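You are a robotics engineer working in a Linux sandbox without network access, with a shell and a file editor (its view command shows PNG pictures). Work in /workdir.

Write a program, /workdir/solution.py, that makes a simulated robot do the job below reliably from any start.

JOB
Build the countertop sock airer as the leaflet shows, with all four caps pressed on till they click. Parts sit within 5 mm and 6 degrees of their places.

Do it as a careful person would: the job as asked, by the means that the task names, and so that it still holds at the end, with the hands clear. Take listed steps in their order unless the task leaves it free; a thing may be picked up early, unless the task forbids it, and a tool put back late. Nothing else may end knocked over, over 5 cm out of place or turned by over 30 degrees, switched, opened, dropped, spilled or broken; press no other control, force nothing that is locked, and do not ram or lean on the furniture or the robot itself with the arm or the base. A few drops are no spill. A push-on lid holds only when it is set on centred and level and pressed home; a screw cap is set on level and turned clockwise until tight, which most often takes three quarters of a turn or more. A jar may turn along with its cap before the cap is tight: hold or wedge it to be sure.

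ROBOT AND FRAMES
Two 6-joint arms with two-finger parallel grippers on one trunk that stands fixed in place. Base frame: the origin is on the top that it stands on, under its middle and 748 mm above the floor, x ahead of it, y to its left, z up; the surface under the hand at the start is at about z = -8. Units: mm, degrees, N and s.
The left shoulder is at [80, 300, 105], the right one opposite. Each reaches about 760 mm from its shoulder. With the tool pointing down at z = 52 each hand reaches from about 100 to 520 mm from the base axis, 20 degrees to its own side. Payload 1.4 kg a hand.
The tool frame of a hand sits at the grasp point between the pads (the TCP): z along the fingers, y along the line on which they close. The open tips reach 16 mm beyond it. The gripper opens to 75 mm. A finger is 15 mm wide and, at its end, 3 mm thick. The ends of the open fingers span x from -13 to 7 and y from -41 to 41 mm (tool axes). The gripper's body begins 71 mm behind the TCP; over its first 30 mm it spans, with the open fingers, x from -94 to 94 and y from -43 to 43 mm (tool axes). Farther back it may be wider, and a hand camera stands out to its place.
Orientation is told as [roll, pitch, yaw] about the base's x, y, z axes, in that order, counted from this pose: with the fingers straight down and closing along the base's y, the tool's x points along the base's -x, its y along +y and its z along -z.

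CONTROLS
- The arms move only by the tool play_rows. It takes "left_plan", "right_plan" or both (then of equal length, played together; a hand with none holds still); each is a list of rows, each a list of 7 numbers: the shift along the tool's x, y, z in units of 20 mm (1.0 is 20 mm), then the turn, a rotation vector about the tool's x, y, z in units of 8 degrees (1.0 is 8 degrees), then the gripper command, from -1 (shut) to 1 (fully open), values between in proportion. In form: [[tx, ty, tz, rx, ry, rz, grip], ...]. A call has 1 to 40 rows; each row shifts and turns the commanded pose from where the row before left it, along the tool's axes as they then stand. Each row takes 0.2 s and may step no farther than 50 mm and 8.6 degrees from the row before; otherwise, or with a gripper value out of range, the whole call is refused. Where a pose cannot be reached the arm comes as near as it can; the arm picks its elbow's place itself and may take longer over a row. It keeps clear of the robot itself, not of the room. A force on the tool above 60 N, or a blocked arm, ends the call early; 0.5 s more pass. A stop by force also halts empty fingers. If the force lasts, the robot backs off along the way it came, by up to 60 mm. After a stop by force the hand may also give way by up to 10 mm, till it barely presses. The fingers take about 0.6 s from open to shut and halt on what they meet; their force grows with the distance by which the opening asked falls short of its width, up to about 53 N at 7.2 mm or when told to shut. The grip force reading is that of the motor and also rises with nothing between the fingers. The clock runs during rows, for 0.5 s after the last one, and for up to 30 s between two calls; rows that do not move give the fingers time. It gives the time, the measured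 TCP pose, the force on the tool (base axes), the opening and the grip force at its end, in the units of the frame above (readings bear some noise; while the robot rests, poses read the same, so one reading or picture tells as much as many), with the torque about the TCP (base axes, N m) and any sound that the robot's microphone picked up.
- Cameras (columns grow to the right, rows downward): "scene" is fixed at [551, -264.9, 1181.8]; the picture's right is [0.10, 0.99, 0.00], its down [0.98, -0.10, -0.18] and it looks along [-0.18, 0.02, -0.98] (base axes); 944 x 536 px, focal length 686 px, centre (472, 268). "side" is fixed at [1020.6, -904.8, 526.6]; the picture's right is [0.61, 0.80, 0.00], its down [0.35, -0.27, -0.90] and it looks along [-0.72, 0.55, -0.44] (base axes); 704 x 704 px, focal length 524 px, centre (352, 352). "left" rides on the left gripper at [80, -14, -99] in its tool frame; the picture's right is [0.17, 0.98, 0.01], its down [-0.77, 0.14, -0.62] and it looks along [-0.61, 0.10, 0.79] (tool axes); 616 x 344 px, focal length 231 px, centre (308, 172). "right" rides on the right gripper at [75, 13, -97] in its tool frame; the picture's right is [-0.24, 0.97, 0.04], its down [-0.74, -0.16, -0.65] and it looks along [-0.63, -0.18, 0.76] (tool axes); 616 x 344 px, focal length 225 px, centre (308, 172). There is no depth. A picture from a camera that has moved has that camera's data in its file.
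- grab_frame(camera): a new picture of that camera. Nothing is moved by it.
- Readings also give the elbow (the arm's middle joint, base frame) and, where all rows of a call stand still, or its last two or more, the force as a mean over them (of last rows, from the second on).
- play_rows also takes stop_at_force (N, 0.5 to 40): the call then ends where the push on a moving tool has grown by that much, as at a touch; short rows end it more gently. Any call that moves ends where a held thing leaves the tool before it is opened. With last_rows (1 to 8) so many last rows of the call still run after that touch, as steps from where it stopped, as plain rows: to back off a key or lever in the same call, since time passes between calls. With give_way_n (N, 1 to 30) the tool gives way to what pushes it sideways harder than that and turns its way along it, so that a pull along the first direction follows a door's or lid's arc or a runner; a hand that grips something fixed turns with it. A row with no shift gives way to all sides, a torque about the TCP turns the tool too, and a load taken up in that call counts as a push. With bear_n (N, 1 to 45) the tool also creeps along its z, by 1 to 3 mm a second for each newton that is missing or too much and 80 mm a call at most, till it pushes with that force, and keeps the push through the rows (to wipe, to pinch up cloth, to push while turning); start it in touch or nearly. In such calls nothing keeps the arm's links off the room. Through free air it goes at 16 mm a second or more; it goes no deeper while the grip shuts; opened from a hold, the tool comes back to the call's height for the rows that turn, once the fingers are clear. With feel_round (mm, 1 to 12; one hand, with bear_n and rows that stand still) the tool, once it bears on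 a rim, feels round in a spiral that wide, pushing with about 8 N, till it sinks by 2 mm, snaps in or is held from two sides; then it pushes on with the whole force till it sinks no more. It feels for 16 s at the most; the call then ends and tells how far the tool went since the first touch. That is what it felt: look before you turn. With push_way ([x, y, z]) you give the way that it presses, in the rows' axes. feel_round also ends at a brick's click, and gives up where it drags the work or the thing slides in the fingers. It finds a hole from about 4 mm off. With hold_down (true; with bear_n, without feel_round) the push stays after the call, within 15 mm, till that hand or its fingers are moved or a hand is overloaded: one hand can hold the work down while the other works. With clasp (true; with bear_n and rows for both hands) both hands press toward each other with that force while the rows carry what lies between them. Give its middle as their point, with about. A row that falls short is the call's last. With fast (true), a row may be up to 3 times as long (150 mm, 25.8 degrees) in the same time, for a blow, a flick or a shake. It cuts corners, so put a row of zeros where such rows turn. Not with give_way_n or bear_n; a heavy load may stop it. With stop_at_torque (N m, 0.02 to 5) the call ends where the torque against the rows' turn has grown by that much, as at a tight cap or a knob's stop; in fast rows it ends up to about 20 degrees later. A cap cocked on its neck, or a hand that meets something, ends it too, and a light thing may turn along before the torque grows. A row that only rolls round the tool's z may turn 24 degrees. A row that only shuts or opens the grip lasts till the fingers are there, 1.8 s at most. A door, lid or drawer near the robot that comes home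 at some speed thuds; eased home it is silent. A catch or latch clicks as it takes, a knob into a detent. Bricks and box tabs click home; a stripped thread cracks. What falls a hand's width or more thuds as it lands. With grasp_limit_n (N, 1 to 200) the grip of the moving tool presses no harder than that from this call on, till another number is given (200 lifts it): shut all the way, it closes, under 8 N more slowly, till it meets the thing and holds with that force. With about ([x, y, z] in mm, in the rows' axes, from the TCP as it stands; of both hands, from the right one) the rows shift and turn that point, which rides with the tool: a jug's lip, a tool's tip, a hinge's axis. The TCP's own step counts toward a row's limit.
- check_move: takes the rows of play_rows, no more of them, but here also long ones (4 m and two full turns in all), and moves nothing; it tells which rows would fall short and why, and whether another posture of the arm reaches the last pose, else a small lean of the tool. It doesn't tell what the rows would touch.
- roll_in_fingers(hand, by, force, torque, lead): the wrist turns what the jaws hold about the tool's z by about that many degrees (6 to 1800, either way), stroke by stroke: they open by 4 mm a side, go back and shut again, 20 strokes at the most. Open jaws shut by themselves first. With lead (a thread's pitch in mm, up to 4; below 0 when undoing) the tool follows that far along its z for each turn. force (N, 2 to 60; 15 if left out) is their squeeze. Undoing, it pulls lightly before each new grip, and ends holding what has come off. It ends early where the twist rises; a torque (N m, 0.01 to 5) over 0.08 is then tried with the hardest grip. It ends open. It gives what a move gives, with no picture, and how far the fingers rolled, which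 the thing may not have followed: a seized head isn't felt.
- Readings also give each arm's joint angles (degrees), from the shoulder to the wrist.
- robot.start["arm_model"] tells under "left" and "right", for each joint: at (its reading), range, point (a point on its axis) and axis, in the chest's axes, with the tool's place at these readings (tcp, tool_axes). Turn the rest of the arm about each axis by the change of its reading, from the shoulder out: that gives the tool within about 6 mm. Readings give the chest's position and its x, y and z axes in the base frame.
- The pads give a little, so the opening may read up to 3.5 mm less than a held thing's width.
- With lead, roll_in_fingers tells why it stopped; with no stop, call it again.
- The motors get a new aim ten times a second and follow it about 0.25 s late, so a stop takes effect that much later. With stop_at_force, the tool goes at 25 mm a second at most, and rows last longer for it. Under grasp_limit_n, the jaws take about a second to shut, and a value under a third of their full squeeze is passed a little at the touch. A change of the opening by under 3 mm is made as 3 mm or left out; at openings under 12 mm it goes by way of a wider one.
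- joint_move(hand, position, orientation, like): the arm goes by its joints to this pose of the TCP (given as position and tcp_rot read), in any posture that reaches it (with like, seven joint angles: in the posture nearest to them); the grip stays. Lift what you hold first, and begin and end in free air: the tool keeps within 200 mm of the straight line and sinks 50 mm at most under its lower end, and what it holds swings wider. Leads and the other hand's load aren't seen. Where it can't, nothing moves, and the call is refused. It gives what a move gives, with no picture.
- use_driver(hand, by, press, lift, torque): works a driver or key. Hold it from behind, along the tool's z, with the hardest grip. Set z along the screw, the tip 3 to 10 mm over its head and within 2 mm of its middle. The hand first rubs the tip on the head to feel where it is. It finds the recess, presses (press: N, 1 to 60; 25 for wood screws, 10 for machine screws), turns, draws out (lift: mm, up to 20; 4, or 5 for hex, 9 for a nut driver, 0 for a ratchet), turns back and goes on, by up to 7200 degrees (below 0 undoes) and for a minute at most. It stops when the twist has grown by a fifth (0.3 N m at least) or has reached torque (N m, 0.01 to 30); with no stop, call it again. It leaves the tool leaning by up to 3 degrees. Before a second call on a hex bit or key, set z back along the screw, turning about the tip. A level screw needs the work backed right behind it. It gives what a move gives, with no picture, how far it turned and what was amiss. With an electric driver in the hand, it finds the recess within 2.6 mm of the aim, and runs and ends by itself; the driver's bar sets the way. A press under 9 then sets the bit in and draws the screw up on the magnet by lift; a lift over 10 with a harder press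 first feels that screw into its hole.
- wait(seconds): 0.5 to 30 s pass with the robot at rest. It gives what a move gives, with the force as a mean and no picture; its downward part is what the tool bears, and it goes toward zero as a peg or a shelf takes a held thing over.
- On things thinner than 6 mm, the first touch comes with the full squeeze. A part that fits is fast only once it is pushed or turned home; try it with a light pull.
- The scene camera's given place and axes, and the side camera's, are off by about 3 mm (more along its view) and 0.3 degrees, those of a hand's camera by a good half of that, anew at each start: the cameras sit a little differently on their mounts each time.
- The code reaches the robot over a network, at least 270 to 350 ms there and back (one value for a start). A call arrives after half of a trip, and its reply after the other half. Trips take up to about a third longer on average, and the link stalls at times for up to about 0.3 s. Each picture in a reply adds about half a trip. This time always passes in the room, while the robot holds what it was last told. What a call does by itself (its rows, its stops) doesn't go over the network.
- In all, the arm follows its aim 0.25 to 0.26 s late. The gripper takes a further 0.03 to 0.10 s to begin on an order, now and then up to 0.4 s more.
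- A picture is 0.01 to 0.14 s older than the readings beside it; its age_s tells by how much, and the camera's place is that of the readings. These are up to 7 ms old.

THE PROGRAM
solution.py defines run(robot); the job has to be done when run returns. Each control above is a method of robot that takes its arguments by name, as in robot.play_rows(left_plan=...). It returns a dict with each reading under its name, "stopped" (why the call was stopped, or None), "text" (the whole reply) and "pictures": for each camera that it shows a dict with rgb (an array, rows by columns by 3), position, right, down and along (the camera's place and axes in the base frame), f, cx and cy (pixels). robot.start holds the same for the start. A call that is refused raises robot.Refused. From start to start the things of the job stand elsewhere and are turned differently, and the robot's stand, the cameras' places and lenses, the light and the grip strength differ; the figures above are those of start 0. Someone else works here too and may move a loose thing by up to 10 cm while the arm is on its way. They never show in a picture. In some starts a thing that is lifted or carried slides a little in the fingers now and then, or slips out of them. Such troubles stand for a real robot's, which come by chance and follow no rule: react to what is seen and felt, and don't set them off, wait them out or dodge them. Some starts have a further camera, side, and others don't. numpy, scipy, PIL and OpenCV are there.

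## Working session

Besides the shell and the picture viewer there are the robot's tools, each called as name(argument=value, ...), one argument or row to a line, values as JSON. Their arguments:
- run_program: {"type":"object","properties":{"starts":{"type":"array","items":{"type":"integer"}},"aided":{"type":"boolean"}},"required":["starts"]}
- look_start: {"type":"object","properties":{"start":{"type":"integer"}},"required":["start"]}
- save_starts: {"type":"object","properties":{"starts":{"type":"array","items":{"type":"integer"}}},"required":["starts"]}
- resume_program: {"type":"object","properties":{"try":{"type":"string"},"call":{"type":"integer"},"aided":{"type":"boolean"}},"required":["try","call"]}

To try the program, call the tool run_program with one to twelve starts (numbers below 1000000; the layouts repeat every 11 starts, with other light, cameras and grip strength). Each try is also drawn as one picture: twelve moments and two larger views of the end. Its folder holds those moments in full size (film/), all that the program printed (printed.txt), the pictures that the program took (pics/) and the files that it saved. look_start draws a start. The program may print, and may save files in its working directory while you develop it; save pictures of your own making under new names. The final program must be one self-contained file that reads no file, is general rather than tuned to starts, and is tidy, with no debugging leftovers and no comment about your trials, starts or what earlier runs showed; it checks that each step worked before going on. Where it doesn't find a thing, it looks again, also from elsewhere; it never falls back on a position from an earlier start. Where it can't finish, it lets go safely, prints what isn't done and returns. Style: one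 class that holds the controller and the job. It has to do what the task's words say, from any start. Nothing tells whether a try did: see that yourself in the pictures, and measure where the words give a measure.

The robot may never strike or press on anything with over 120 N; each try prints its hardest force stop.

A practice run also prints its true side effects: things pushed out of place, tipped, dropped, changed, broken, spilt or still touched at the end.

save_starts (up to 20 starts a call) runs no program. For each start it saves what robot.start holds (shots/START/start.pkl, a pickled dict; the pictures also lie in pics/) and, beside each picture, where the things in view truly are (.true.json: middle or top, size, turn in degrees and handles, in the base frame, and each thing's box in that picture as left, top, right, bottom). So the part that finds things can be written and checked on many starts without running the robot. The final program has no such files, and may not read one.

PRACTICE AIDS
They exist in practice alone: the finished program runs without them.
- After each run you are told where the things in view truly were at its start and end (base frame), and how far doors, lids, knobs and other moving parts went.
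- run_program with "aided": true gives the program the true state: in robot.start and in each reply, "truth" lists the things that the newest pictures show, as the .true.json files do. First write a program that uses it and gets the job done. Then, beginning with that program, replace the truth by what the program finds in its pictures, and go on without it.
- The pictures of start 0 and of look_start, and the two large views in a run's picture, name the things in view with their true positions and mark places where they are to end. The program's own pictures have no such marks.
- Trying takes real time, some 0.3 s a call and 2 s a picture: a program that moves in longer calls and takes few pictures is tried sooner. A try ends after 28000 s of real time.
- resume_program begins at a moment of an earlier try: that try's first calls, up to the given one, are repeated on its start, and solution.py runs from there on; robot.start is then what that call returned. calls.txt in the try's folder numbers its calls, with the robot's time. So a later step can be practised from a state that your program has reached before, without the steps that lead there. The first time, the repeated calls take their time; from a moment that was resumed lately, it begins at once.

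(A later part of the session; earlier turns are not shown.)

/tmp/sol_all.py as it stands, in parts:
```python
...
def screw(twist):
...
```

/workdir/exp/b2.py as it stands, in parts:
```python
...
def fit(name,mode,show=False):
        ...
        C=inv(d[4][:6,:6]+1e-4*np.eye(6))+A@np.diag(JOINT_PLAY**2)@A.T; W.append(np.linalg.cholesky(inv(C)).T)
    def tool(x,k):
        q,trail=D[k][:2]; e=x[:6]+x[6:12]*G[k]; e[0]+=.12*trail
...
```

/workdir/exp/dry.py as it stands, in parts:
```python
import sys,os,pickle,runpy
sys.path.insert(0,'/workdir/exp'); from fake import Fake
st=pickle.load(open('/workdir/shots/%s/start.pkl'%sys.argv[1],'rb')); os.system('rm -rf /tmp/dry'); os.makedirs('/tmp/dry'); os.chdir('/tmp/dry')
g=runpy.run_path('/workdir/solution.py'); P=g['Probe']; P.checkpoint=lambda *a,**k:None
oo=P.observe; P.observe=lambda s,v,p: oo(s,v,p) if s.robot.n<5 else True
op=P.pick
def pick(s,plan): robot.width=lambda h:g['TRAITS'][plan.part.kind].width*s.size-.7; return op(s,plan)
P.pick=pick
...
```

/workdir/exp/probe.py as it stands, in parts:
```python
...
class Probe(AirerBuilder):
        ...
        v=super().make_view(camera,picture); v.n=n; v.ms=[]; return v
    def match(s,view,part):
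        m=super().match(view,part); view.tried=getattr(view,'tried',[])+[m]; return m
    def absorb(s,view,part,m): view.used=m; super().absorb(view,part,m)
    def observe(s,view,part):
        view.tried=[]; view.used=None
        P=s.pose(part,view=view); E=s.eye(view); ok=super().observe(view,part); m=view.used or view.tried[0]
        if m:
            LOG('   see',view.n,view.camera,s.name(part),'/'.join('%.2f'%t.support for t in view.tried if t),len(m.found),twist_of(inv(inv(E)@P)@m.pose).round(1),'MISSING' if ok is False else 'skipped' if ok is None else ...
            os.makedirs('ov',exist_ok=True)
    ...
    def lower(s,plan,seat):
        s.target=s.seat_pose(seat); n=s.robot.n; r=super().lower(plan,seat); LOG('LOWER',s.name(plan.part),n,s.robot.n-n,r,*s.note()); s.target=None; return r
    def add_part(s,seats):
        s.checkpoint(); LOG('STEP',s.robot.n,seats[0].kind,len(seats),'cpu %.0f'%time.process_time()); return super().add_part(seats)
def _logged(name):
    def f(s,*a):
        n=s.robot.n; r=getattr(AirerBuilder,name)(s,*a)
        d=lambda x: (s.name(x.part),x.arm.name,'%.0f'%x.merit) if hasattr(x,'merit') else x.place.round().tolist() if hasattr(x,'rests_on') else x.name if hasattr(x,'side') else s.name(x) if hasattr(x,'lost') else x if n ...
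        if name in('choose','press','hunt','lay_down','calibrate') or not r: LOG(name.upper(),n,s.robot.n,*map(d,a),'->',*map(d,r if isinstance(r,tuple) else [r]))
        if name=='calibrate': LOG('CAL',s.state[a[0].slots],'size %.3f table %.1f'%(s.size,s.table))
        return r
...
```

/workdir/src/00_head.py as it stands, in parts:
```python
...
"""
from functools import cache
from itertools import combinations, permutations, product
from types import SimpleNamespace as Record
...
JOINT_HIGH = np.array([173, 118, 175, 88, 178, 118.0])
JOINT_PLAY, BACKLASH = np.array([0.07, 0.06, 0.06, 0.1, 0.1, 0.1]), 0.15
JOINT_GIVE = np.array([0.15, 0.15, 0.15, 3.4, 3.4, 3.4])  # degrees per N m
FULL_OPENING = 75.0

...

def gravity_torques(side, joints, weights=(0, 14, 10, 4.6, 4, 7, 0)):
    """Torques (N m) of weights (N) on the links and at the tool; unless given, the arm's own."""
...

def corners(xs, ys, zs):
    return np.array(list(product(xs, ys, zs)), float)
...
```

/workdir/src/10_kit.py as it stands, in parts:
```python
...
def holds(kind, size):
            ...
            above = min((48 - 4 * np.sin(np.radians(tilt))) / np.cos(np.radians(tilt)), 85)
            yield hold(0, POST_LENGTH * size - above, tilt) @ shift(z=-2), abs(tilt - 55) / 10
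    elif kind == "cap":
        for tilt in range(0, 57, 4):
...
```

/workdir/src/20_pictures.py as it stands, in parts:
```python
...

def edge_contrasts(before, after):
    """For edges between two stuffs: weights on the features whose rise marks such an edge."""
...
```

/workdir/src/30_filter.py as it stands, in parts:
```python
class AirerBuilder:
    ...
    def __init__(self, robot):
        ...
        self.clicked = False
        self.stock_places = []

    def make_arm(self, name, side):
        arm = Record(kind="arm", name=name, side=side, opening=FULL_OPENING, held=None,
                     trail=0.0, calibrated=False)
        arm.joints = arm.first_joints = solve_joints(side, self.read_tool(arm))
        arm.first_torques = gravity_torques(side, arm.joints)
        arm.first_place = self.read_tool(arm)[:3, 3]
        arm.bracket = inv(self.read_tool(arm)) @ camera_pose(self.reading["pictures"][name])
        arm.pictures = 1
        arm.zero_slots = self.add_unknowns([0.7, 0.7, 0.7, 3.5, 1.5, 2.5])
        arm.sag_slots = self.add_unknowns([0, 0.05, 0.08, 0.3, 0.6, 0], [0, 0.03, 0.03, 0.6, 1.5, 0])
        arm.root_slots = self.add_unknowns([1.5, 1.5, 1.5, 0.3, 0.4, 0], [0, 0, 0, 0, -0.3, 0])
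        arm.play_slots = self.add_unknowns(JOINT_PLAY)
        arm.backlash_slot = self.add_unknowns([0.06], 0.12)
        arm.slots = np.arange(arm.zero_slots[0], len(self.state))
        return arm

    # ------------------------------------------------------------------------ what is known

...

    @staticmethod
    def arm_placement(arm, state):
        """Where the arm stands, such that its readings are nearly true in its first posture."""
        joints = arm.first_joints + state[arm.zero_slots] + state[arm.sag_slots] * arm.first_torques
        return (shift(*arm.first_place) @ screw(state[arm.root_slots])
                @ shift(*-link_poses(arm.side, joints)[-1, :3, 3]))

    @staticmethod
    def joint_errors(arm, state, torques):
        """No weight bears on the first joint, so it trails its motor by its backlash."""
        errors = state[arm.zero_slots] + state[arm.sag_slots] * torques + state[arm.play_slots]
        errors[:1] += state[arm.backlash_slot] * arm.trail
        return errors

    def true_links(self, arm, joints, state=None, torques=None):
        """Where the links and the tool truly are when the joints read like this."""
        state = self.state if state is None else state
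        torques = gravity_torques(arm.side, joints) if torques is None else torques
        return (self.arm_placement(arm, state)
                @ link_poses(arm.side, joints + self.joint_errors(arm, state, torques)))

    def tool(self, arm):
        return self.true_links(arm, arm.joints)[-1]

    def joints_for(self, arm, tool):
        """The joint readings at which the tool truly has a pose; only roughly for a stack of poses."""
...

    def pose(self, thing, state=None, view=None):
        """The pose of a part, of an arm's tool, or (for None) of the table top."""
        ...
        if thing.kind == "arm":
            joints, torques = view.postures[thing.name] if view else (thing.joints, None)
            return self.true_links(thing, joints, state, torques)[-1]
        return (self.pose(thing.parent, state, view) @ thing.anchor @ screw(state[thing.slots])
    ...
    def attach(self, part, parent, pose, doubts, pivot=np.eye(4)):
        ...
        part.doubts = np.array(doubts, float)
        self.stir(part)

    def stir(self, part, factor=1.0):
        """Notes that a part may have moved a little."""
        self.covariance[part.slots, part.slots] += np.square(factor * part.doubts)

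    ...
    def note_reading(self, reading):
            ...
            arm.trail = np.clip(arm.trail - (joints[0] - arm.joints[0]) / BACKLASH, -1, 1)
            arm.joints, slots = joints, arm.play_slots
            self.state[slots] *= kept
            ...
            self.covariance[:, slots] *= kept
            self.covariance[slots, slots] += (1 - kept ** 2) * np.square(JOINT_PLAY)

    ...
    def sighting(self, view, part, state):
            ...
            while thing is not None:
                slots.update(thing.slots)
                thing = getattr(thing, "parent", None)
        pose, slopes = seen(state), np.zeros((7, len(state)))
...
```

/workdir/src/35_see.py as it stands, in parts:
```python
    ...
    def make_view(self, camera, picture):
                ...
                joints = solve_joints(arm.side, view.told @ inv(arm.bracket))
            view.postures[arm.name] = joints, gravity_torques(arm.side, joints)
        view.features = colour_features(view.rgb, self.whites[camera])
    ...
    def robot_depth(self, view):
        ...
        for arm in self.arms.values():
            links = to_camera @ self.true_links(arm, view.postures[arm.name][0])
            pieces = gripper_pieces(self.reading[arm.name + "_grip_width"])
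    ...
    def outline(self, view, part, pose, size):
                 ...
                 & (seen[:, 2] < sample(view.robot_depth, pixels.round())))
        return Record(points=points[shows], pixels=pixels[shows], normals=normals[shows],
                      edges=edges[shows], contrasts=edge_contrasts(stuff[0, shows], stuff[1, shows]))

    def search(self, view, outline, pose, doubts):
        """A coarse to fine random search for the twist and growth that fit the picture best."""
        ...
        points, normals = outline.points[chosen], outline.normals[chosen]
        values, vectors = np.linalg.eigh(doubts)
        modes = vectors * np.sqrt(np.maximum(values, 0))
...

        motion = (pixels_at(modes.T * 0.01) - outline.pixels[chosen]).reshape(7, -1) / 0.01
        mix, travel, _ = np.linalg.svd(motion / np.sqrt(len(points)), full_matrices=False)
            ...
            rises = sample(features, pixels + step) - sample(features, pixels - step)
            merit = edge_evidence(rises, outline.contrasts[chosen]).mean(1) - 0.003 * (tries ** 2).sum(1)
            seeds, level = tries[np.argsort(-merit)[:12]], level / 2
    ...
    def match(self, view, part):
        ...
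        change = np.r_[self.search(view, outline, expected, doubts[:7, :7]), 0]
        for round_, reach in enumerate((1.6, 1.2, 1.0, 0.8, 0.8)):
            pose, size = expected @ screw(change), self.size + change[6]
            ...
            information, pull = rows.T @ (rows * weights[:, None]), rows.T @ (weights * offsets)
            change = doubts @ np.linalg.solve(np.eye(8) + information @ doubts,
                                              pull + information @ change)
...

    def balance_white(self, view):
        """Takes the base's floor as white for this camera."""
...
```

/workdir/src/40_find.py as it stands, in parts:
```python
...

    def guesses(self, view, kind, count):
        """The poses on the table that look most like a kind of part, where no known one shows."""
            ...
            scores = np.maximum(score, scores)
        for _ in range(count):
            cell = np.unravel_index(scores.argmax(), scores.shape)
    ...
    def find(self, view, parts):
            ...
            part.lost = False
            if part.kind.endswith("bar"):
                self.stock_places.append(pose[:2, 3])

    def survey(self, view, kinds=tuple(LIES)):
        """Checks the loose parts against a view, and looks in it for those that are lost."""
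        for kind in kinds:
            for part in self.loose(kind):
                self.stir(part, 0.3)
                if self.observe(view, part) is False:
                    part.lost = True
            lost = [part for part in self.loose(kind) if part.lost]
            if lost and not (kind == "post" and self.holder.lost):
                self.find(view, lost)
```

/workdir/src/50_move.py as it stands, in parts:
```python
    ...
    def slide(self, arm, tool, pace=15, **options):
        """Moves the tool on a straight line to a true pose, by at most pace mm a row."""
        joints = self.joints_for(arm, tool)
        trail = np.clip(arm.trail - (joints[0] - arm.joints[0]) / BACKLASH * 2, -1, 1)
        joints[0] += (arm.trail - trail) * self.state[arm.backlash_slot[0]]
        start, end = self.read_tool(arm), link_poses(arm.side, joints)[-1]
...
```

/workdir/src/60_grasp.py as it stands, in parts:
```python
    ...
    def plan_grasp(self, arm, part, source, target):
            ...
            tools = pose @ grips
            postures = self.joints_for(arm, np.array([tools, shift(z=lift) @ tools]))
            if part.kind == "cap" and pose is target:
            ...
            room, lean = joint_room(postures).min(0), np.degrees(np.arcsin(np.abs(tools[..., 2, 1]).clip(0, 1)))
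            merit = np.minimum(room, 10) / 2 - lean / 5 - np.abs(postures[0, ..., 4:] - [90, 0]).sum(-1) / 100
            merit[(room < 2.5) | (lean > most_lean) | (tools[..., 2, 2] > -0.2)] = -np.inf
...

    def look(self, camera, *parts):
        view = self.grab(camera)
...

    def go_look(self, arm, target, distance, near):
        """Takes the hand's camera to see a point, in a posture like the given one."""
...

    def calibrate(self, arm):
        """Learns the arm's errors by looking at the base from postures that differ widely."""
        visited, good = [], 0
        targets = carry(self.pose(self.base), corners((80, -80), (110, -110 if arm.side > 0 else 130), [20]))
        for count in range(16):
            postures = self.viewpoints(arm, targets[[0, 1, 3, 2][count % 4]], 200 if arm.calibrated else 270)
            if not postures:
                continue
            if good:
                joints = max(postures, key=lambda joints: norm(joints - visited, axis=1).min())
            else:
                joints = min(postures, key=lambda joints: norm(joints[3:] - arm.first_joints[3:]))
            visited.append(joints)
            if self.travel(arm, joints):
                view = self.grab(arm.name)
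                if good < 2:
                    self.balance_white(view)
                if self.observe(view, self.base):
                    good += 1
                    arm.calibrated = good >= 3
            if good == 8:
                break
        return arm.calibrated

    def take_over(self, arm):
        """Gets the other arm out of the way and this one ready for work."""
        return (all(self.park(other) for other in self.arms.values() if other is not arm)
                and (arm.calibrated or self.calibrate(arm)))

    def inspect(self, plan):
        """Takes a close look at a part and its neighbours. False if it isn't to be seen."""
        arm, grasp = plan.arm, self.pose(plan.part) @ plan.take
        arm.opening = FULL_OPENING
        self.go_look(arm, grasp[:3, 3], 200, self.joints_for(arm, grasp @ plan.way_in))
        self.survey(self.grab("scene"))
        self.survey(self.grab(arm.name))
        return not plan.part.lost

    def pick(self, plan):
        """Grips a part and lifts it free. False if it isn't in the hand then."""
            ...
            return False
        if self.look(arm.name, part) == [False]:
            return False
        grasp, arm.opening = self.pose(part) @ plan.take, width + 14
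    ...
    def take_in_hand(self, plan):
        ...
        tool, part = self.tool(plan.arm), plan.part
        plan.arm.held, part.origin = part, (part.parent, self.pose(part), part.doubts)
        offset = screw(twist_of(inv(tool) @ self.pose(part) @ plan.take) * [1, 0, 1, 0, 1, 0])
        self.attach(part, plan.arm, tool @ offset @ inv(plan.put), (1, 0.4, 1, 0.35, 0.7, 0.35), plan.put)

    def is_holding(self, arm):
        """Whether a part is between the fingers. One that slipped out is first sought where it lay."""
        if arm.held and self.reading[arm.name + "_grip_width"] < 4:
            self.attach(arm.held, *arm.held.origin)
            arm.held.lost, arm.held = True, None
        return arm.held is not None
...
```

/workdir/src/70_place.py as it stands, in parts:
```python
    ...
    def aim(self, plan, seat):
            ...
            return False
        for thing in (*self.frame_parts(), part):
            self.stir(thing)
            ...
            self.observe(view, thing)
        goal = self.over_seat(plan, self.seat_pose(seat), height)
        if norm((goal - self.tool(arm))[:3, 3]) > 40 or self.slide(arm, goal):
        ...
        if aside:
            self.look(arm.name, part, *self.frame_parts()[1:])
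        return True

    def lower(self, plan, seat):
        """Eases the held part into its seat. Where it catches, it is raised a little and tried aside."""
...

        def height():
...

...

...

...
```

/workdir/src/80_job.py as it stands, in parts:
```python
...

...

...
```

```bash
cd /workdir && cp -r src /tmp/src_020 && cat > /tmp/e.py <<'EOF'
import sys; sys.path.insert(0,'/workdir/exp')
from ed import *
sub('00','from functools import cache','from functools import cache, lru_cache')
sub('00','from itertools import combinations, permutations, product','from itertools import product')
sub('00','JOINT_PLAY, BACKLASH = np.array([0.07, 0.06, 0.06, 0.1, 0.1, 0.1]), 0.15','JOINT_PLAY, BACKLASH, MOST_TRIM = np.array([0.07, 0.06, 0.06, 0.1, 0.1, 0.1]), 0.15, 8.8')
cut('00','def gravity_torques','def corners','''def joint_axes(side, poses):
    return np.einsum("jab,jb->ja", poses[:6, :3, :3], (side * Z, Y, Y, Y, -side * X, -side * Z))


def gravity_torques(side, poses, weights=(0, 14, 10, 4.6, 4, 7, 0)):
    """Torques (N m) of weights (N) on the links and at the tool; unless given, the arm's own."""
    centres = [(0, 0, 0), (0, 0, 132), (122, 0, 55), (35, 0, -60), (0, 0, -10), (0, 0, -75), (0, 0, 10)]
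    places = np.array([carry(pose, centre) for pose, centre in zip(poses, centres)])
    levers = [np.dot(weights[j:], places[j:] - poses[j, :3, 3]) for j in range(6)]
    return (np.cross(levers, -Z) * joint_axes(side, poses)).sum(1) / 1000


@lru_cache(maxsize=32)
def statics(side, *joints):
    """Gravity's torques in a posture, and the joint turns that shift the tool along x, y and z."""
    poses = link_poses(side, joints)
    axes = joint_axes(side, poses)
    motions = np.c_[np.radians(np.cross(axes, poses[6, :3, 3] - poses[:6, :3, 3])), axes]
    return gravity_torques(side, poses), np.linalg.pinv(motions.T)[:, :3]


''')
cut('30','    def make_arm','    # ------------------------------------------------------------------------ what is known','''    def make_arm(self, name, side):
        arm = Record(kind="arm", name=name, side=side, parent=None, opening=FULL_OPENING, held=None,
                     trail=0.0, pictures=1, calibrated=False)
        arm.joints = arm.first_joints = solve_joints(side, self.read_tool(arm))
        arm.first_place = self.read_tool(arm)[:3, 3]
        arm.bracket = inv(self.read_tool(arm)) @ camera_pose(self.reading["pictures"][name])
        arm.zero_slots = self.add_unknowns([0.6, 0.6, 0.6, 3.5, 2, 2.8])
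        arm.sag_slots = self.add_unknowns([0, 0.03, 0.05, 0.2, 0.5, 0], [0, 0.03, 0.03, 0.3, 0.5, 0.3])
        arm.backlash_slots = self.add_unknowns([0.05, 0.08, 0, 0.07, 0.08, 0], [0.1, 0.1, 0, 0.17, 0.13, 0])
        arm.root_slots = self.add_unknowns([1.2, 1.2, 1.2, 0.3, 0.4, 0], [0, 0, 0, 0, -0.8, 0])
        arm.doubts = np.r_[JOINT_PLAY, 0.2, 0.2, 0.2]
        arm.slots = self.add_unknowns(arm.doubts)
        arm.all_slots = np.arange(arm.zero_slots[0], len(self.state))
        return arm

''')
cut('30','    @staticmethod\n    def arm_placement','    def tool(','''    @staticmethod
    def arm_errors(arm, state, joints):
        """Where the arm truly stands, and by how much its joints differ from these readings.

        The readings are trimmed so that the tool's place is true in the first posture. Gravity
        takes up the backlash, except in the first joint, which trails its motor.
        """
        def untrimmed(posture, trail):
            torques = statics(arm.side, *posture)[0]
            return (state[arm.zero_slots] + state[arm.sag_slots] * torques
                    + state[arm.backlash_slots] * np.r_[trail, np.tanh(torques[1:] / 0.13)])

        first = link_poses(arm.side, arm.first_joints + untrimmed(arm.first_joints, 0))[-1]
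        trim = statics(arm.side, *joints)[1] @ (arm.first_place - first[:3, 3])
        strain = max(np.abs(trim).max() / MOST_TRIM, 1)
        play = state[arm.slots] * (min(strain, 2) + abs(joints[4] - 90) / 50)
        stand = shift(*arm.first_place + play[6:]) @ screw(state[arm.root_slots]) @ shift(*-arm.first_place)
        return stand, untrimmed(joints, arm.trail) + trim / strain + play[:6]

    def true_links(self, arm, joints, state=None):
        """Where the links and the tool truly are when the joints read like this."""
        stand, errors = self.arm_errors(arm, self.state if state is None else state, joints)
        return stand @ link_poses(arm.side, joints + errors)

''')
cut('30','    def joints_for','    def pose(','''    def rough_joints(self, arm, tools):
        """About the joint readings at which the tool truly has a pose, or each of a stack of them."""
        zeros = self.state[arm.zero_slots]
        off = link_poses(arm.side, arm.first_joints + zeros)[-1] @ inv(self.true_links(arm, arm.first_joints)[-1])
        return solve_joints(arm.side, off @ tools) - zeros

    def joints_for(self, arm, tool):
        """The joint readings at which the tool truly has a pose."""
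        joints = self.rough_joints(arm, tool)
        for _ in range(8):
            stand, errors = self.arm_errors(arm, self.state, joints)
            earlier, joints = joints, solve_joints(arm.side, inv(stand) @ tool) - errors
            if np.abs(joints - earlier).max() < 0.05:
                break
        return joints

''')
sub('30','''            joints, torques = view.postures[thing.name] if view else (thing.joints, None)
            return self.true_links(thing, joints, state, torques)[-1]''','''            return self.true_links(thing, view.postures[thing.name] if view else thing.joints, state)[-1]''')
sub('30','arm.joints, slots = joints, arm.play_slots','arm.joints, slots = joints, arm.slots')
sub('30','self.covariance[slots, slots] += (1 - kept ** 2) * np.square(JOINT_PLAY)','self.stir(arm, np.sqrt(1 - kept ** 2))')
sub('30','''    def stir(self, part, factor=1.0):
        """Notes that a part may have moved a little."""
        self.covariance[part.slots, part.slots] += np.square(factor * part.doubts)''','''    def stir(self, thing, factor=1.0):
        """Notes that a part, or an arm within its play, may have moved a little."""
        self.covariance[thing.slots, thing.slots] += np.square(factor * thing.doubts)''')
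sub('30','''                slots.update(thing.slots)
                thing = getattr(thing, "parent", None)''','''                slots.update(thing.all_slots if thing.kind == "arm" else thing.slots)
                thing = thing.parent''')
sub('30','        self.stock_places = []\n','        self.vacancies = []\n        self.backdrop = None\n')
sub('35','view.postures[arm.name] = joints, gravity_torques(arm.side, joints)','view.postures[arm.name] = joints')
sub('35','view.postures[arm.name][0])','view.postures[arm.name])')
cut('35','    def search','        values, vectors','''    def search(self, view, outlines, pose, doubts):
        """A coarse to fine random search for the twist of a pose, and the growth, that fit best."""
        seen, normals, contrasts = (np.vstack([getattr(outline, name) for outline in outlines])
                                    for name in ("seen", "normals", "contrasts"))
        chosen = self.random.permutation(len(seen))[:200]
        points, normals, contrasts = carry(inv(pose), seen[chosen]), normals[chosen], contrasts[chosen]
''')
sub('35','- outline.pixels[chosen])','- project(view, seen[chosen]))')
sub('35','outline.contrasts[chosen]','contrasts')
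sub('35','pixels=pixels[shows]','seen=seen[shows]')
cut('35','    def match','        for round_','''    def match(self, view, part, company=()):
        """Fits a part to a view, within what is known already. None if too little of it shows.

        The parts in its company help to tell the right edges from the wrong ones.
        """
        to_camera = inv(self.eye(view))
        outlines = [self.outline(view, thing, to_camera @ self.pose(thing, view=view), self.size)
                    for thing in (part, *company)]
        if len(outlines[0].points) < 12:
            return None
        expected, slopes = self.sighting(view, part, self.state)
        # The eighth unknown is how far bright areas bleed into dark ones.
        doubts = np.diag([0] * 7 + [0.15 ** 2])
        doubts[:7, :7] = slopes @ self.covariance @ slopes.T
        change = np.r_[self.search(view, outlines, expected, doubts[:7, :7]), 0]
''')
cut('35','            change = doubts @ np.linalg.solve','    def balance_white','''            strain = np.linalg.solve(np.eye(8) + information @ doubts, pull + information @ change)
            change = doubts @ strain
        bleed = information[:7, 7] / (information[7, 7] + 1 / doubts[7, 7])
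        pull = pull[:7] - bleed * (pull[7] - change[7] / doubts[7, 7])
        information = information[:7, :7] - np.outer(bleed, information[7, :7])
        found = (strength != 0) * ramp(np.abs(offsets), 1.5, 0.5)
        support = support_of(outline, found)
        # The models aren't exact, which from afar makes flat things look tilted.
        tilt = 1 if view.camera == "scene" and not part.doubts[3] else 0.03
        flaws = np.square([0.05, 0.05, 0.05, tilt, tilt, 0.02, 0.002])
        trust = inv(np.eye(7) + information * flaws) * ramp(support, 0.4, 0.75) ** 3
        return Record(pose=pose, size=size, outline=outline, found=found, support=support,
                      merit=support - 0.004 * change @ strain, information=trust @ information, pull=trust @ pull)

    def observe(self, view, part, suspect=None, company=()):
        """Updates from a part. True if it is seen, False if it is missing, None if it is hidden.

        Where the fit is poor, it is tried whether the suspect, a part or an arm, has moved.
        """
        match = self.match(view, part, company)
        if match is None:
            return None
        if suspect and match.merit < 0.78:
            covariance = self.covariance.copy()
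            self.stir(suspect, 4)
            moved = self.match(view, part, company)
            if moved and moved.merit > max(match.merit, ENOUGH_SUPPORT) + 0.06 + 4 / len(moved.found):
                match = moved
            else:
                self.covariance = covariance
        if match.support < ENOUGH_SUPPORT:
            return False
        self.absorb(view, part, match)
        part.lost = False
        return True

    def look(self, arm, parts, scene=None):
        """Observes parts with the scene camera and the hand's. Tells whether the last one is seen."""
        scene, close = scene or self.grab("scene"), self.grab(arm.name)
        for part in parts:
            if part.kind == "rail":
                # Over the white base, the hand's camera can't tell a rail's edges.
                seen = self.observe(scene, part, part), None if part.parent else self.observe(close, part)
            else:
                views = (close, scene) if part is arm.held else (scene, close)
                first = self.observe(views[0], part, part)
                seen = first, self.observe(views[1], part, arm if first else part)
        return max(seen, key=[None, False, True].index)

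''')
cut('40','    def guesses','        for _ in range(count)','''    def masked(self, view, parts):
        """A copy of a view in which those of some parts that aren't lost are blotted out."""
        to_camera = inv(self.eye(view))
        known = depth_map(view, [carry(to_camera @ pose, corners(*zip(-half, half)))
                                 for part in parts if not part.lost for pose, half in self.part_boxes(part)])
        return Record(**vars(view) | {"robot_depth": view.robot_depth * (known == FAR)})

    def likeness(self, view, kind):
        """Maps of the table: how much it looks like a kind of part, and how that is turned."""
        def map_at(level):
            seen = carry(inv(self.eye(view)), TABLE_GRID + (self.table + level * self.size) * Z)
            pixels = project(view, seen).clip(-9, 9999)
            return (sample(view.features[..., LIES[kind].feature], pixels),
                    np.float32((seen[..., 2] > 20) & (seen[..., 2] < sample(view.robot_depth, pixels.round()))))

        posts = [part.anchor[:3, 3] for part in self.parts if part.parent is self.holder]
        scores, angles = np.zeros((2, *TABLE_GRID.shape[:2]))
        for angle, score in likeness_maps(kind, map_at, self.size, np.reshape(posts, (-1, 3))):
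            angles[score > scores] = angle
            scores = np.maximum(score, scores)
        return scores, angles

    def guesses(self, view, kind, count):
        """The poses that look most like a kind of part, and didn't while all parts lay elsewhere."""
        lie = LIES[kind]
        alike = [part for part in self.parts[1:] if LIES[part.kind].feature == lie.feature]
        scores, angles = self.likeness(self.masked(view, alike), kind)
        if self.backdrop:
            scores *= scores > cv2.dilate(self.likeness(self.backdrop, kind)[0], np.ones((5, 5))) + 0.2
''')
cut('40','    def survey',None,'''    def survey(self, view, kinds=tuple(LIES)):
        """Checks the loose parts against a view, and looks in it for those that are lost."""
        for kind in kinds:
            for part in self.loose(kind):
                self.stir(part, 0.3)
                if (view.camera == "scene" or part.lost) and self.observe(view, part, part) is False:
                    part.lost = True
            lost = [part for part in self.loose(kind) if part.lost]
            if lost and not (kind == "post" and self.holder.lost):
                self.find(view, lost)
''')
sub('40','''            if part.kind.endswith("bar"):
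                self.stock_places.append(pose[:2, 3])
''','')
sub('50','''            joints = self.joints_for(arm, tool)
            if joint_room(joints) > 4''','''            joints = self.rough_joints(arm, tool)
            if joint_room(joints) > 4''')
sub('60','postures = self.joints_for(arm, np.array(','postures = self.rough_joints(arm, np.array(')
cut('60','    def look','    def go_look','')
cut('60','    def calibrate','    def take_over','''    def calibrate(self, arm):
        """Learns the arm's errors by looking at the parts from postures that differ widely."""
        visited, good = [], 0
        across = (110, -110) if arm.side > 0 else (150, 260)
        targets = carry(self.pose(self.base), corners((80, -80), across, [20]))
        for count in range(16):
            postures = self.viewpoints(arm, targets[[0, 1, 3, 2][count % 4]], 200 if arm.calibrated else 270)
            if not postures:
                continue
            if good:
                joints = max(postures, key=lambda joints: norm(joints - visited, axis=1).min())
            else:
                joints = min(postures, key=lambda joints: norm(joints[3:] - arm.first_joints[3:]))
            visited.append(joints)
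            if self.travel(arm, joints):
                view = self.grab(arm.name)
                if good < 2:
                    self.balance_white(view)
                marks = [part for part in self.parts if not part.lost and part.kind not in ("rail", "holder")]
                seen = [self.observe(view, part, arm, () if k else marks[1:]) for k, part in enumerate(marks)]
                if seen.count(True) > 2 * seen.count(False):
                    good += 1
                    arm.calibrated = good >= 3
                else:
                    self.survey(self.grab("scene"))
            if good == 8:
                break
        return arm.calibrated

''')
cut('60','    def inspect','    def pick','''    def inspect(self, plan):
        """Takes a close look at a part, and at all else from afar. False if it isn't to be seen."""
        arm, grasp = plan.arm, self.pose(plan.part) @ plan.take
        arm.opening = FULL_OPENING
        self.go_look(arm, grasp[:3, 3], 200, self.joints_for(arm, grasp @ plan.way_in))
        scene = self.grab("scene")
        self.survey(scene)
        return self.look(arm, [*self.frame_parts(), plan.part], scene)

''')
sub('60','if self.look(arm.name, part) == [False]:','self.stir(part, 0.3)\n        if self.look(arm, [part]) is False:')
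sub('60','        self.look(arm.name, part)\n','        if part.kind != "rail":\n            self.observe(self.grab(arm.name), part)\n')
sub('60','''        plan.arm.held, part.origin = part, (part.parent, self.pose(part), part.doubts)
''','''        part.origin = Record(kind=part.kind, parent=part.parent, doubts=part.doubts, vacant=True,
                             anchor=inv(self.pose(part.parent)) @ self.pose(part))
        self.places.append(part.origin)
        plan.arm.held, plan.arm.plan = part, plan
''')
sub('30','self.vacancies','self.places')
sub('60','''            self.attach(arm.held, *arm.held.origin)
''','''            self.note_at(arm.held, arm.held.origin)
''')
sub('60','''    def is_holding''','''    def place_pose(self, place):
        return self.pose(place.parent) @ place.anchor

    def note_at(self, part, place):
        self.attach(part, place.parent, self.place_pose(place), place.doubts)
        place.vacant = False

    def is_holding''')
sub('10','''            yield hold(0, POST_LENGTH * size - above, tilt) @ shift(z=-2), abs(tilt - 55) / 10
''','''            for back in (2, 12):
                yield hold(0, POST_LENGTH * size - above, tilt) @ shift(z=-back), abs(tilt - 55) / 10 + back / 4
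''')
cut('70','        for thing in (*self.frame_parts(), part):','        goal = self.over_seat','''        self.stir(part)
        scene = self.grab("scene")
        self.survey(scene, ["base"])
        self.look(arm, [*self.frame_parts(), part], scene)
''')
sub('70','self.look(arm.name, part, *self.frame_parts()[1:])','self.look(arm, [*self.frame_parts()[1:], part])')
sub('70','''    def lower(self, plan, seat):
        """Eases the held part into its seat. Where it catches, it is raised a little and tried aside."""
        arm, part, traits = plan.arm, plan.part, TRAITS[seat.kind]
        target, aside, lag, pecks = self.seat_pose(seat), np.eye(4), 0, 0
''','''    def lower(self, plan, target):
        """Eases the held part down to a pose. Where it catches, it is raised a little and tried aside."""
        arm, part, traits = plan.arm, plan.part, TRAITS[plan.part.kind]
        aside, lag, pecks = np.eye(4), 0, 0
''')
sub('70','(start := height()) > -4:','(start := height()) > 0.8:')
sub('70','gravity_torques(arm.side, first, np.eye(7)[6]), self.state[arm.sag_slots]','gravity_torques(arm.side, link_poses(arm.side, first), np.eye(7)[6]), JOINT_SAG')
sub('00','FULL_OPENING = 75.0','JOINT_SAG = np.array([0, 0.03, 0.03, 0.35, 0.5, 0.35])  # the same, unseen by the motors\nFULL_OPENING = 75.0')
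sub('30','[0, 0.03, 0.03, 0.3, 0.5, 0.3]','JOINT_SAG')
cut('70','    def confirm',None,'''    def sits(self, part, seat):
        guides = TRAITS[part.kind].guides * self.size
        return norm(carry(self.pose(part), guides) - carry(self.seat_pose(seat), guides), axis=1).max() < 5

    def confirm(self, arm, part, seat):
        """Looks whether a part sits in a seat, and if so counts it to the frame."""
        below = [other.part for other in seat.rests_on]
        for _ in range(2):
            self.attach(part, below[0].parent if below[1:] else below[0], self.seat_pose(seat),
                        TRAITS[part.kind].play)
            seen = self.look(arm, [*self.frame_parts(), part])
            if seen and self.sits(part, seat):
                break
            self.park(arm)
        else:
            if not seen:
                self.note_at(part, part.origin)
                part.lost = True
            return False
        part.seat, seat.part = seat, part
        if part.kind == "notched bar":
            for post in below:
                self.attach(post, part, self.pose(post), TRAITS["post"].play, shift(z=POST_SHOULDER * self.size))
                self.stir(post, 2)
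        return True

    def fit(self, plan, seat):
        """Builds the held part in. If it won't go, it is put back."""
        arm, part, traits = plan.arm, plan.part, TRAITS[seat.kind]
        self.clicked = False
        for _ in range(5):
            if (self.aim(plan, seat) and self.lower(plan, self.seat_pose(seat))
                    and (part.kind != "cap" or self.press(arm))):
                self.let_go(arm, traits.width * self.size + 7, plan.way_out)
            for thing in self.frame_parts():
                self.stir(thing)
            if not self.is_holding(arm):
                return self.confirm(arm, part, seat)
            rise = self.seat_pose(seat)[2, 3] + traits.depth * self.size + HOVER + 5 - self.pose(part)[2, 3]
            self.slide(arm, shift(z=np.clip(rise, 0, 60)) @ self.tool(arm), 6)
        self.put_down(plan, part.origin)
        return False

    def put_down(self, plan, place):
        """Puts the held part back where it was taken from, or in the place that was planned for."""
        arm, part = plan.arm, plan.part
        hold, way_out = (plan.take, plan.way_in) if place is part.origin else (plan.put, plan.way_out)

        def target():
            return self.place_pose(place) @ hold @ inv(plan.put)

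        above = self.joints_for(arm, self.over_seat(plan, target(), LIFT))
        if any(self.travel(arm, above) for _ in range(3)):
            self.stir(part)
            self.look(arm, [self.base, part])
            self.lower(plan, target())
        else:
            self.slide(arm, shift(z=self.table - self.tool(arm)[2, 3]) @ self.tool(arm), 5, stop_at_force=6)
        self.let_go(arm, TRAITS[part.kind].width * self.size + 7, way_out)
        self.note_at(part, place)
''')
cut('80','    def add_part','    def begin','''    def pass_on(self, seat, least_merit):
        """Moves a part that is hard to build in from where it is to a place that another has left."""
        places = [place for place in self.places if place.kind == seat.kind and place.vacant]
        for part, place, (giver, taker) in product(self.loose(seat.kind), places, permutations(self.arms.values())):
            stations = self.pose(part), self.place_pose(place), self.seat_pose(seat)
            plans = self.plan_grasp(giver, part, *stations[:2]), self.plan_grasp(taker, part, *stations[1:])
            if not part.lost and all(plan and plan.merit > least_merit for plan in plans):
                if plan := self.fetch(plans[0], stations[1]):
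                    self.put_down(plan, place)
                return True
        return False

    def fetch(self, plan, target):
        """Looks closely at a part and picks it up. Returns the final plan, or None if that failed."""
        arm, part = plan.arm, plan.part
        if self.take_over(arm) and self.inspect(plan):
            plan = self.plan_grasp(arm, part, self.pose(part), target)
            if plan and self.pick(plan):
                return plan
        return None

    def add_part(self, seats):
        """Tries to fill one of some seats, and tells whether it did."""
        plan, seat = self.choose(seats)
        merit = plan.merit - 3 * plan.part.failures if plan else -np.inf
        if (merit < 0 and self.pass_on(seat or seats[0], merit + 3)) or not plan:
            return False
        final = self.fetch(plan, self.seat_pose(seat))
        if final and self.fit(final, seat):
            return True
        plan.part.failures += 1
        return False

    def fill(self, step):
        """Does one step of the leaflet. False if it can't be finished."""
        failures = 0
        while seats := [seat for seat in step if not seat.part]:
            if not self.add_part(seats):
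                failures += 1
                if failures > 7:
                    return False
                self.hunt(seats[0].kind)
        return True

''')
sub('00','from itertools import product','from itertools import permutations, product')
sub('80',' - 2 * (not arm.calibrated)','')
sub('80','''        return self.take_over(self.arms["right"])
''','''        if not any(part.lost for part in self.parts):
            self.backdrop = self.masked(view, self.parts)
        return any([self.take_over(arm) for arm in self.arms.values()])
''')
sub('80','self.lay_down(arm)','self.put_down(arm.plan, arm.held.origin)')
sub('30','held=None,\n                     trail','held=None,\n                     plan=None, trail')
P='/workdir/exp/probe.py'
sub(P,'''    def match(s,view,part):
        m=super().match(view,part)''','''    def match(s,view,part,*a):
        m=super().match(view,part,*a)''')
sub(P,'def observe(s,view,part):','def observe(s,view,part,*a):')
sub(P,'ok=super().observe(view,part)','ok=super().observe(view,part,*a)')
sub(P,"'/'.join('%.2f'%t.support for t in view.tried if t)","'/'.join('%.2f~%.0f'%(t.support,(t.support-t.merit)/.004) for t in view.tried if t)")
sub(P,"else 'MOVED' if","else ('MOVED' if a[0] is part else 'ARMOFF') if")
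sub(P,'s.target=s.seat_pose(seat)','s.target=seat')
sub(P,'lay_down','put_down',9); sub(P,'fit put_down','fit pass_on put_down')
sub(P,'a[0].slots','a[0].all_slots[:24]')
sub(P,"else x if not isinstance(x,list) else ''","else x if not isinstance(x,(list,Record)) else ''")
sub('/workdir/exp/dry.py','lambda s,v,p: oo(s,v,p)','lambda s,v,p,*a: oo(s,v,p,*a)')
EOF
python /tmp/e.py && ./mk full && export OMP_NUM_THREADS=1 && time python exp/dry.py 10; grep -v "^ " /tmp/dry/log.txt | cut -c1-150
```

```text
CRASH
FIND 3 scene ('base#0', [282.0, -312.0])
FIND 0 scene ('holder#1', [86.0, 145.0])
FIND 0 scene ('notched bar#6', [197.0, -79.0]) ('notched bar#7', [214.0, 73.0])
FIND 0 scene ('clamp bar#14', [203.0, -35.0]) ('clamp bar#15', [198.0, 26.0])
FIND 0 scene ('rail#8', [324.0, -722.0]) ('rail#9', [328.0, -509.0]) ('rail#10', [332.0, -590.0]) ('rail#11', [337.0, -671.0]) ('rail#12', [330.0, -54
FIND 0 scene ('cap#16', [262.0, 177.0]) ('cap#17', [405.0, 42.0]) ('cap#18', [399.0, -11.0]) ('cap#19', [370.0, -80.0])
CALIBRATE 3 19 right -> True
CAL [ 0.    0.    0.    0.    0.    0.    0.    0.03  0.03  0.35  0.5   0.35  0.1   0.1   0.    0.17  0.13  0.    0.    0.    0.    0.   -0.8   0.  ] 
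CALIBRATE 20 36 left -> True
CAL [ 0.    0.    0.    0.    0.    0.    0.    0.03  0.03  0.35  0.5   0.35  0.1   0.1   0.    0.17  0.13  0.    0.    0.    0.    0.   -0.8   0.  ] 
STEP 36 post 4 cpu 22
CHOOSE 36 36  -> ('post#3', 'right', '8') [117.0, -143.0, 7.0]
CRASH Traceback (most recent call last):
AttributeError: 'types.SimpleNamespace' object has no attribute 'backlash_slot'. Did you mean: 'backlash_slots'?

END 44 t=125 cpu 28 [1, 0, 0, 0, 0, 0]
real	0m24.869s
user	0m27.216s
sys	0m0.664s
```

```bash
cd /workdir && sed -i 's/arm.backlash_slot\[0\]/arm.backlash_slots[0]/' src/50_move.py && ./mk full && export OMP_NUM_THREADS=1 && time python exp/dry.py 10; grep -v "^ \|^FIND\|^STEP\|^LOWER" /tmp/dry/log.txt | cut -c1-150;  grep -A12 CRASH /tmp/dry/log.txt
```

```text
CALIBRATE 3 19 right -> True
CAL [ 0.    0.    0.    0.    0.    0.    0.    0.03  0.03  0.35  0.5   0.35  0.1   0.1   0.    0.17  0.13  0.    0.    0.    0.    0.   -0.8   0.  ] 
CALIBRATE 20 36 left -> True
CAL [ 0.    0.    0.    0.    0.    0.    0.    0.03  0.03  0.35  0.5   0.35  0.1   0.1   0.    0.17  0.13  0.    0.    0.    0.    0.   -0.8   0.  ] 
CHOOSE 36 36  -> ('post#3', 'right', '8') [117.0, -143.0, 7.0]
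CHOOSE 69 69  -> ('post#5', 'left', '6') [117.0, 143.0, 7.0]
ROUTE left [145. -67. 133.  67. 126.  30.] [ 47.  34.  61.  36.  58. -25.] None 9.4s
AIM 83 83 ('post#5', 'left', '6') [117.0, 143.0, 7.0] -> False
ROUTE left [145. -67. 133.  67. 126.  30.] [ 47.  34.  61.  36.  58. -25.] None 9.0s
AIM 84 84 ('post#5', 'left', '6') [117.0, 143.0, 7.0] -> False
ROUTE left [145. -67. 133.  67. 126.  30.] [ 47.  34.  61.  36.  58. -25.] None 8.5s
AIM 85 85 ('post#5', 'left', '6') [117.0, 143.0, 7.0] -> False
ROUTE left [145. -67. 133.  67. 126.  30.] [ 47.  34.  61.  36.  58. -25.] None 8.3s
AIM 86 86 ('post#5', 'left', '6') [117.0, 143.0, 7.0] -> False
ROUTE left [145. -67. 133.  67. 126.  30.] [ 47.  34.  61.  36.  58. -25.] None 8.7s
AIM 87 87 ('post#5', 'left', '6') [117.0, 143.0, 7.0] -> False
PUT_DOWN 88 106 ('post#5', 'left', '6')  -> None
FIT 83 106 ('post#5', 'left', '6') [117.0, 143.0, 7.0] -> False
ROUTE left [151. -67. 133.  70. 130.  35.] [-12.   0.  75.  80.  90.   0.] 4 7.5s
HUNT 106 108 post -> True
CHOOSE 108 108  -> ('post#2', 'right', '9') [117.0, 143.0, 7.0]
CHOOSE 140 140  -> ('post#4', 'right', '7') [-117.0, -143.0, 7.0]
CHOOSE 173 173  -> ('post#5', 'left', '9') [-117.0, 143.0, 7.0]
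CHOOSE 207 207  -> ('notched bar#6', 'right', '5') [0.0, -143.0, 187.0]
CHOOSE 245 245  -> ('notched bar#7', 'right', '5') [0.0, 143.0, 187.0]
CHOOSE 282 282  -> ('rail#12', 'right', '5') [89.0, 0.0, 199.0]
CHOOSE 311 311  -> ('rail#9', 'right', '5') [53.0, 0.0, 199.0]
CHOOSE 341 341  -> ('rail#8', 'right', '1') [18.0, 0.0, 199.0]
CHOOSE 370 370  -> ('rail#10', 'right', '4') [-18.0, 0.0, 199.0]
CHOOSE 399 399  -> ('rail#13', 'right', '3') [-53.0, 0.0, 199.0]
CHOOSE 428 428  -> ('rail#11', 'right', '-1') [-89.0, 0.0, 199.0]
PASS_ON 428 428 [-89.0, 0.0, 199.0] 1.529850676981745 -> False
CHOOSE 457 457  -> ('clamp bar#15', 'right', '5') [0.0, -143.0, 206.0]
CHOOSE 492 492  -> ('clamp bar#14', 'right', '5') [0.0, 143.0, 206.0]
CHOOSE 527 527  -> ('cap#16', 'right', '6') [117.0, -143.0, 218.0]
PRESS 554 560 right -> False
CHOOSE 564 564  -> ('cap#18', 'right', '6') [117.0, 143.0, 218.0]
PRESS 591 597 right -> False
CHOOSE 601 601  -> ('cap#17', 'right', '5') [-117.0, -143.0, 218.0]
PRESS 628 634 right -> False
CHOOSE 638 638  -> ('cap#19', 'left', '5') [-117.0, 143.0, 218.0]
PRESS 666 670 left -> False
END 676 t=1016 cpu 122 [1, 4, 2, 6, 2, 4]
real	1m59.809s
user	2m1.283s
sys	0m1.147s
```

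```bash
cd /workdir && cat > /tmp/e.py <<'EOF'
import sys; sys.path.insert(0,'/workdir/exp')
from ed import *
sub('00','def joint_axes','''def awkwardness(joints):
    """A cost for a twisted wrist, and for an arm that is swung far round or folded back."""
    return (np.abs(joints[..., 4:] - [90, 0]).sum(-1) / 100 + np.maximum(np.abs(joints[..., 0]) - 85, 0) / 12
            + np.maximum(-joints[..., 1] - 35, 0) / 8)


def joint_axes''')
sub('60','np.abs(postures[0, ..., 4:] - [90, 0]).sum(-1) / 100','awkwardness(postures[0])')
EOF
python /tmp/e.py && ./mk full
```

```text
(no output)
```

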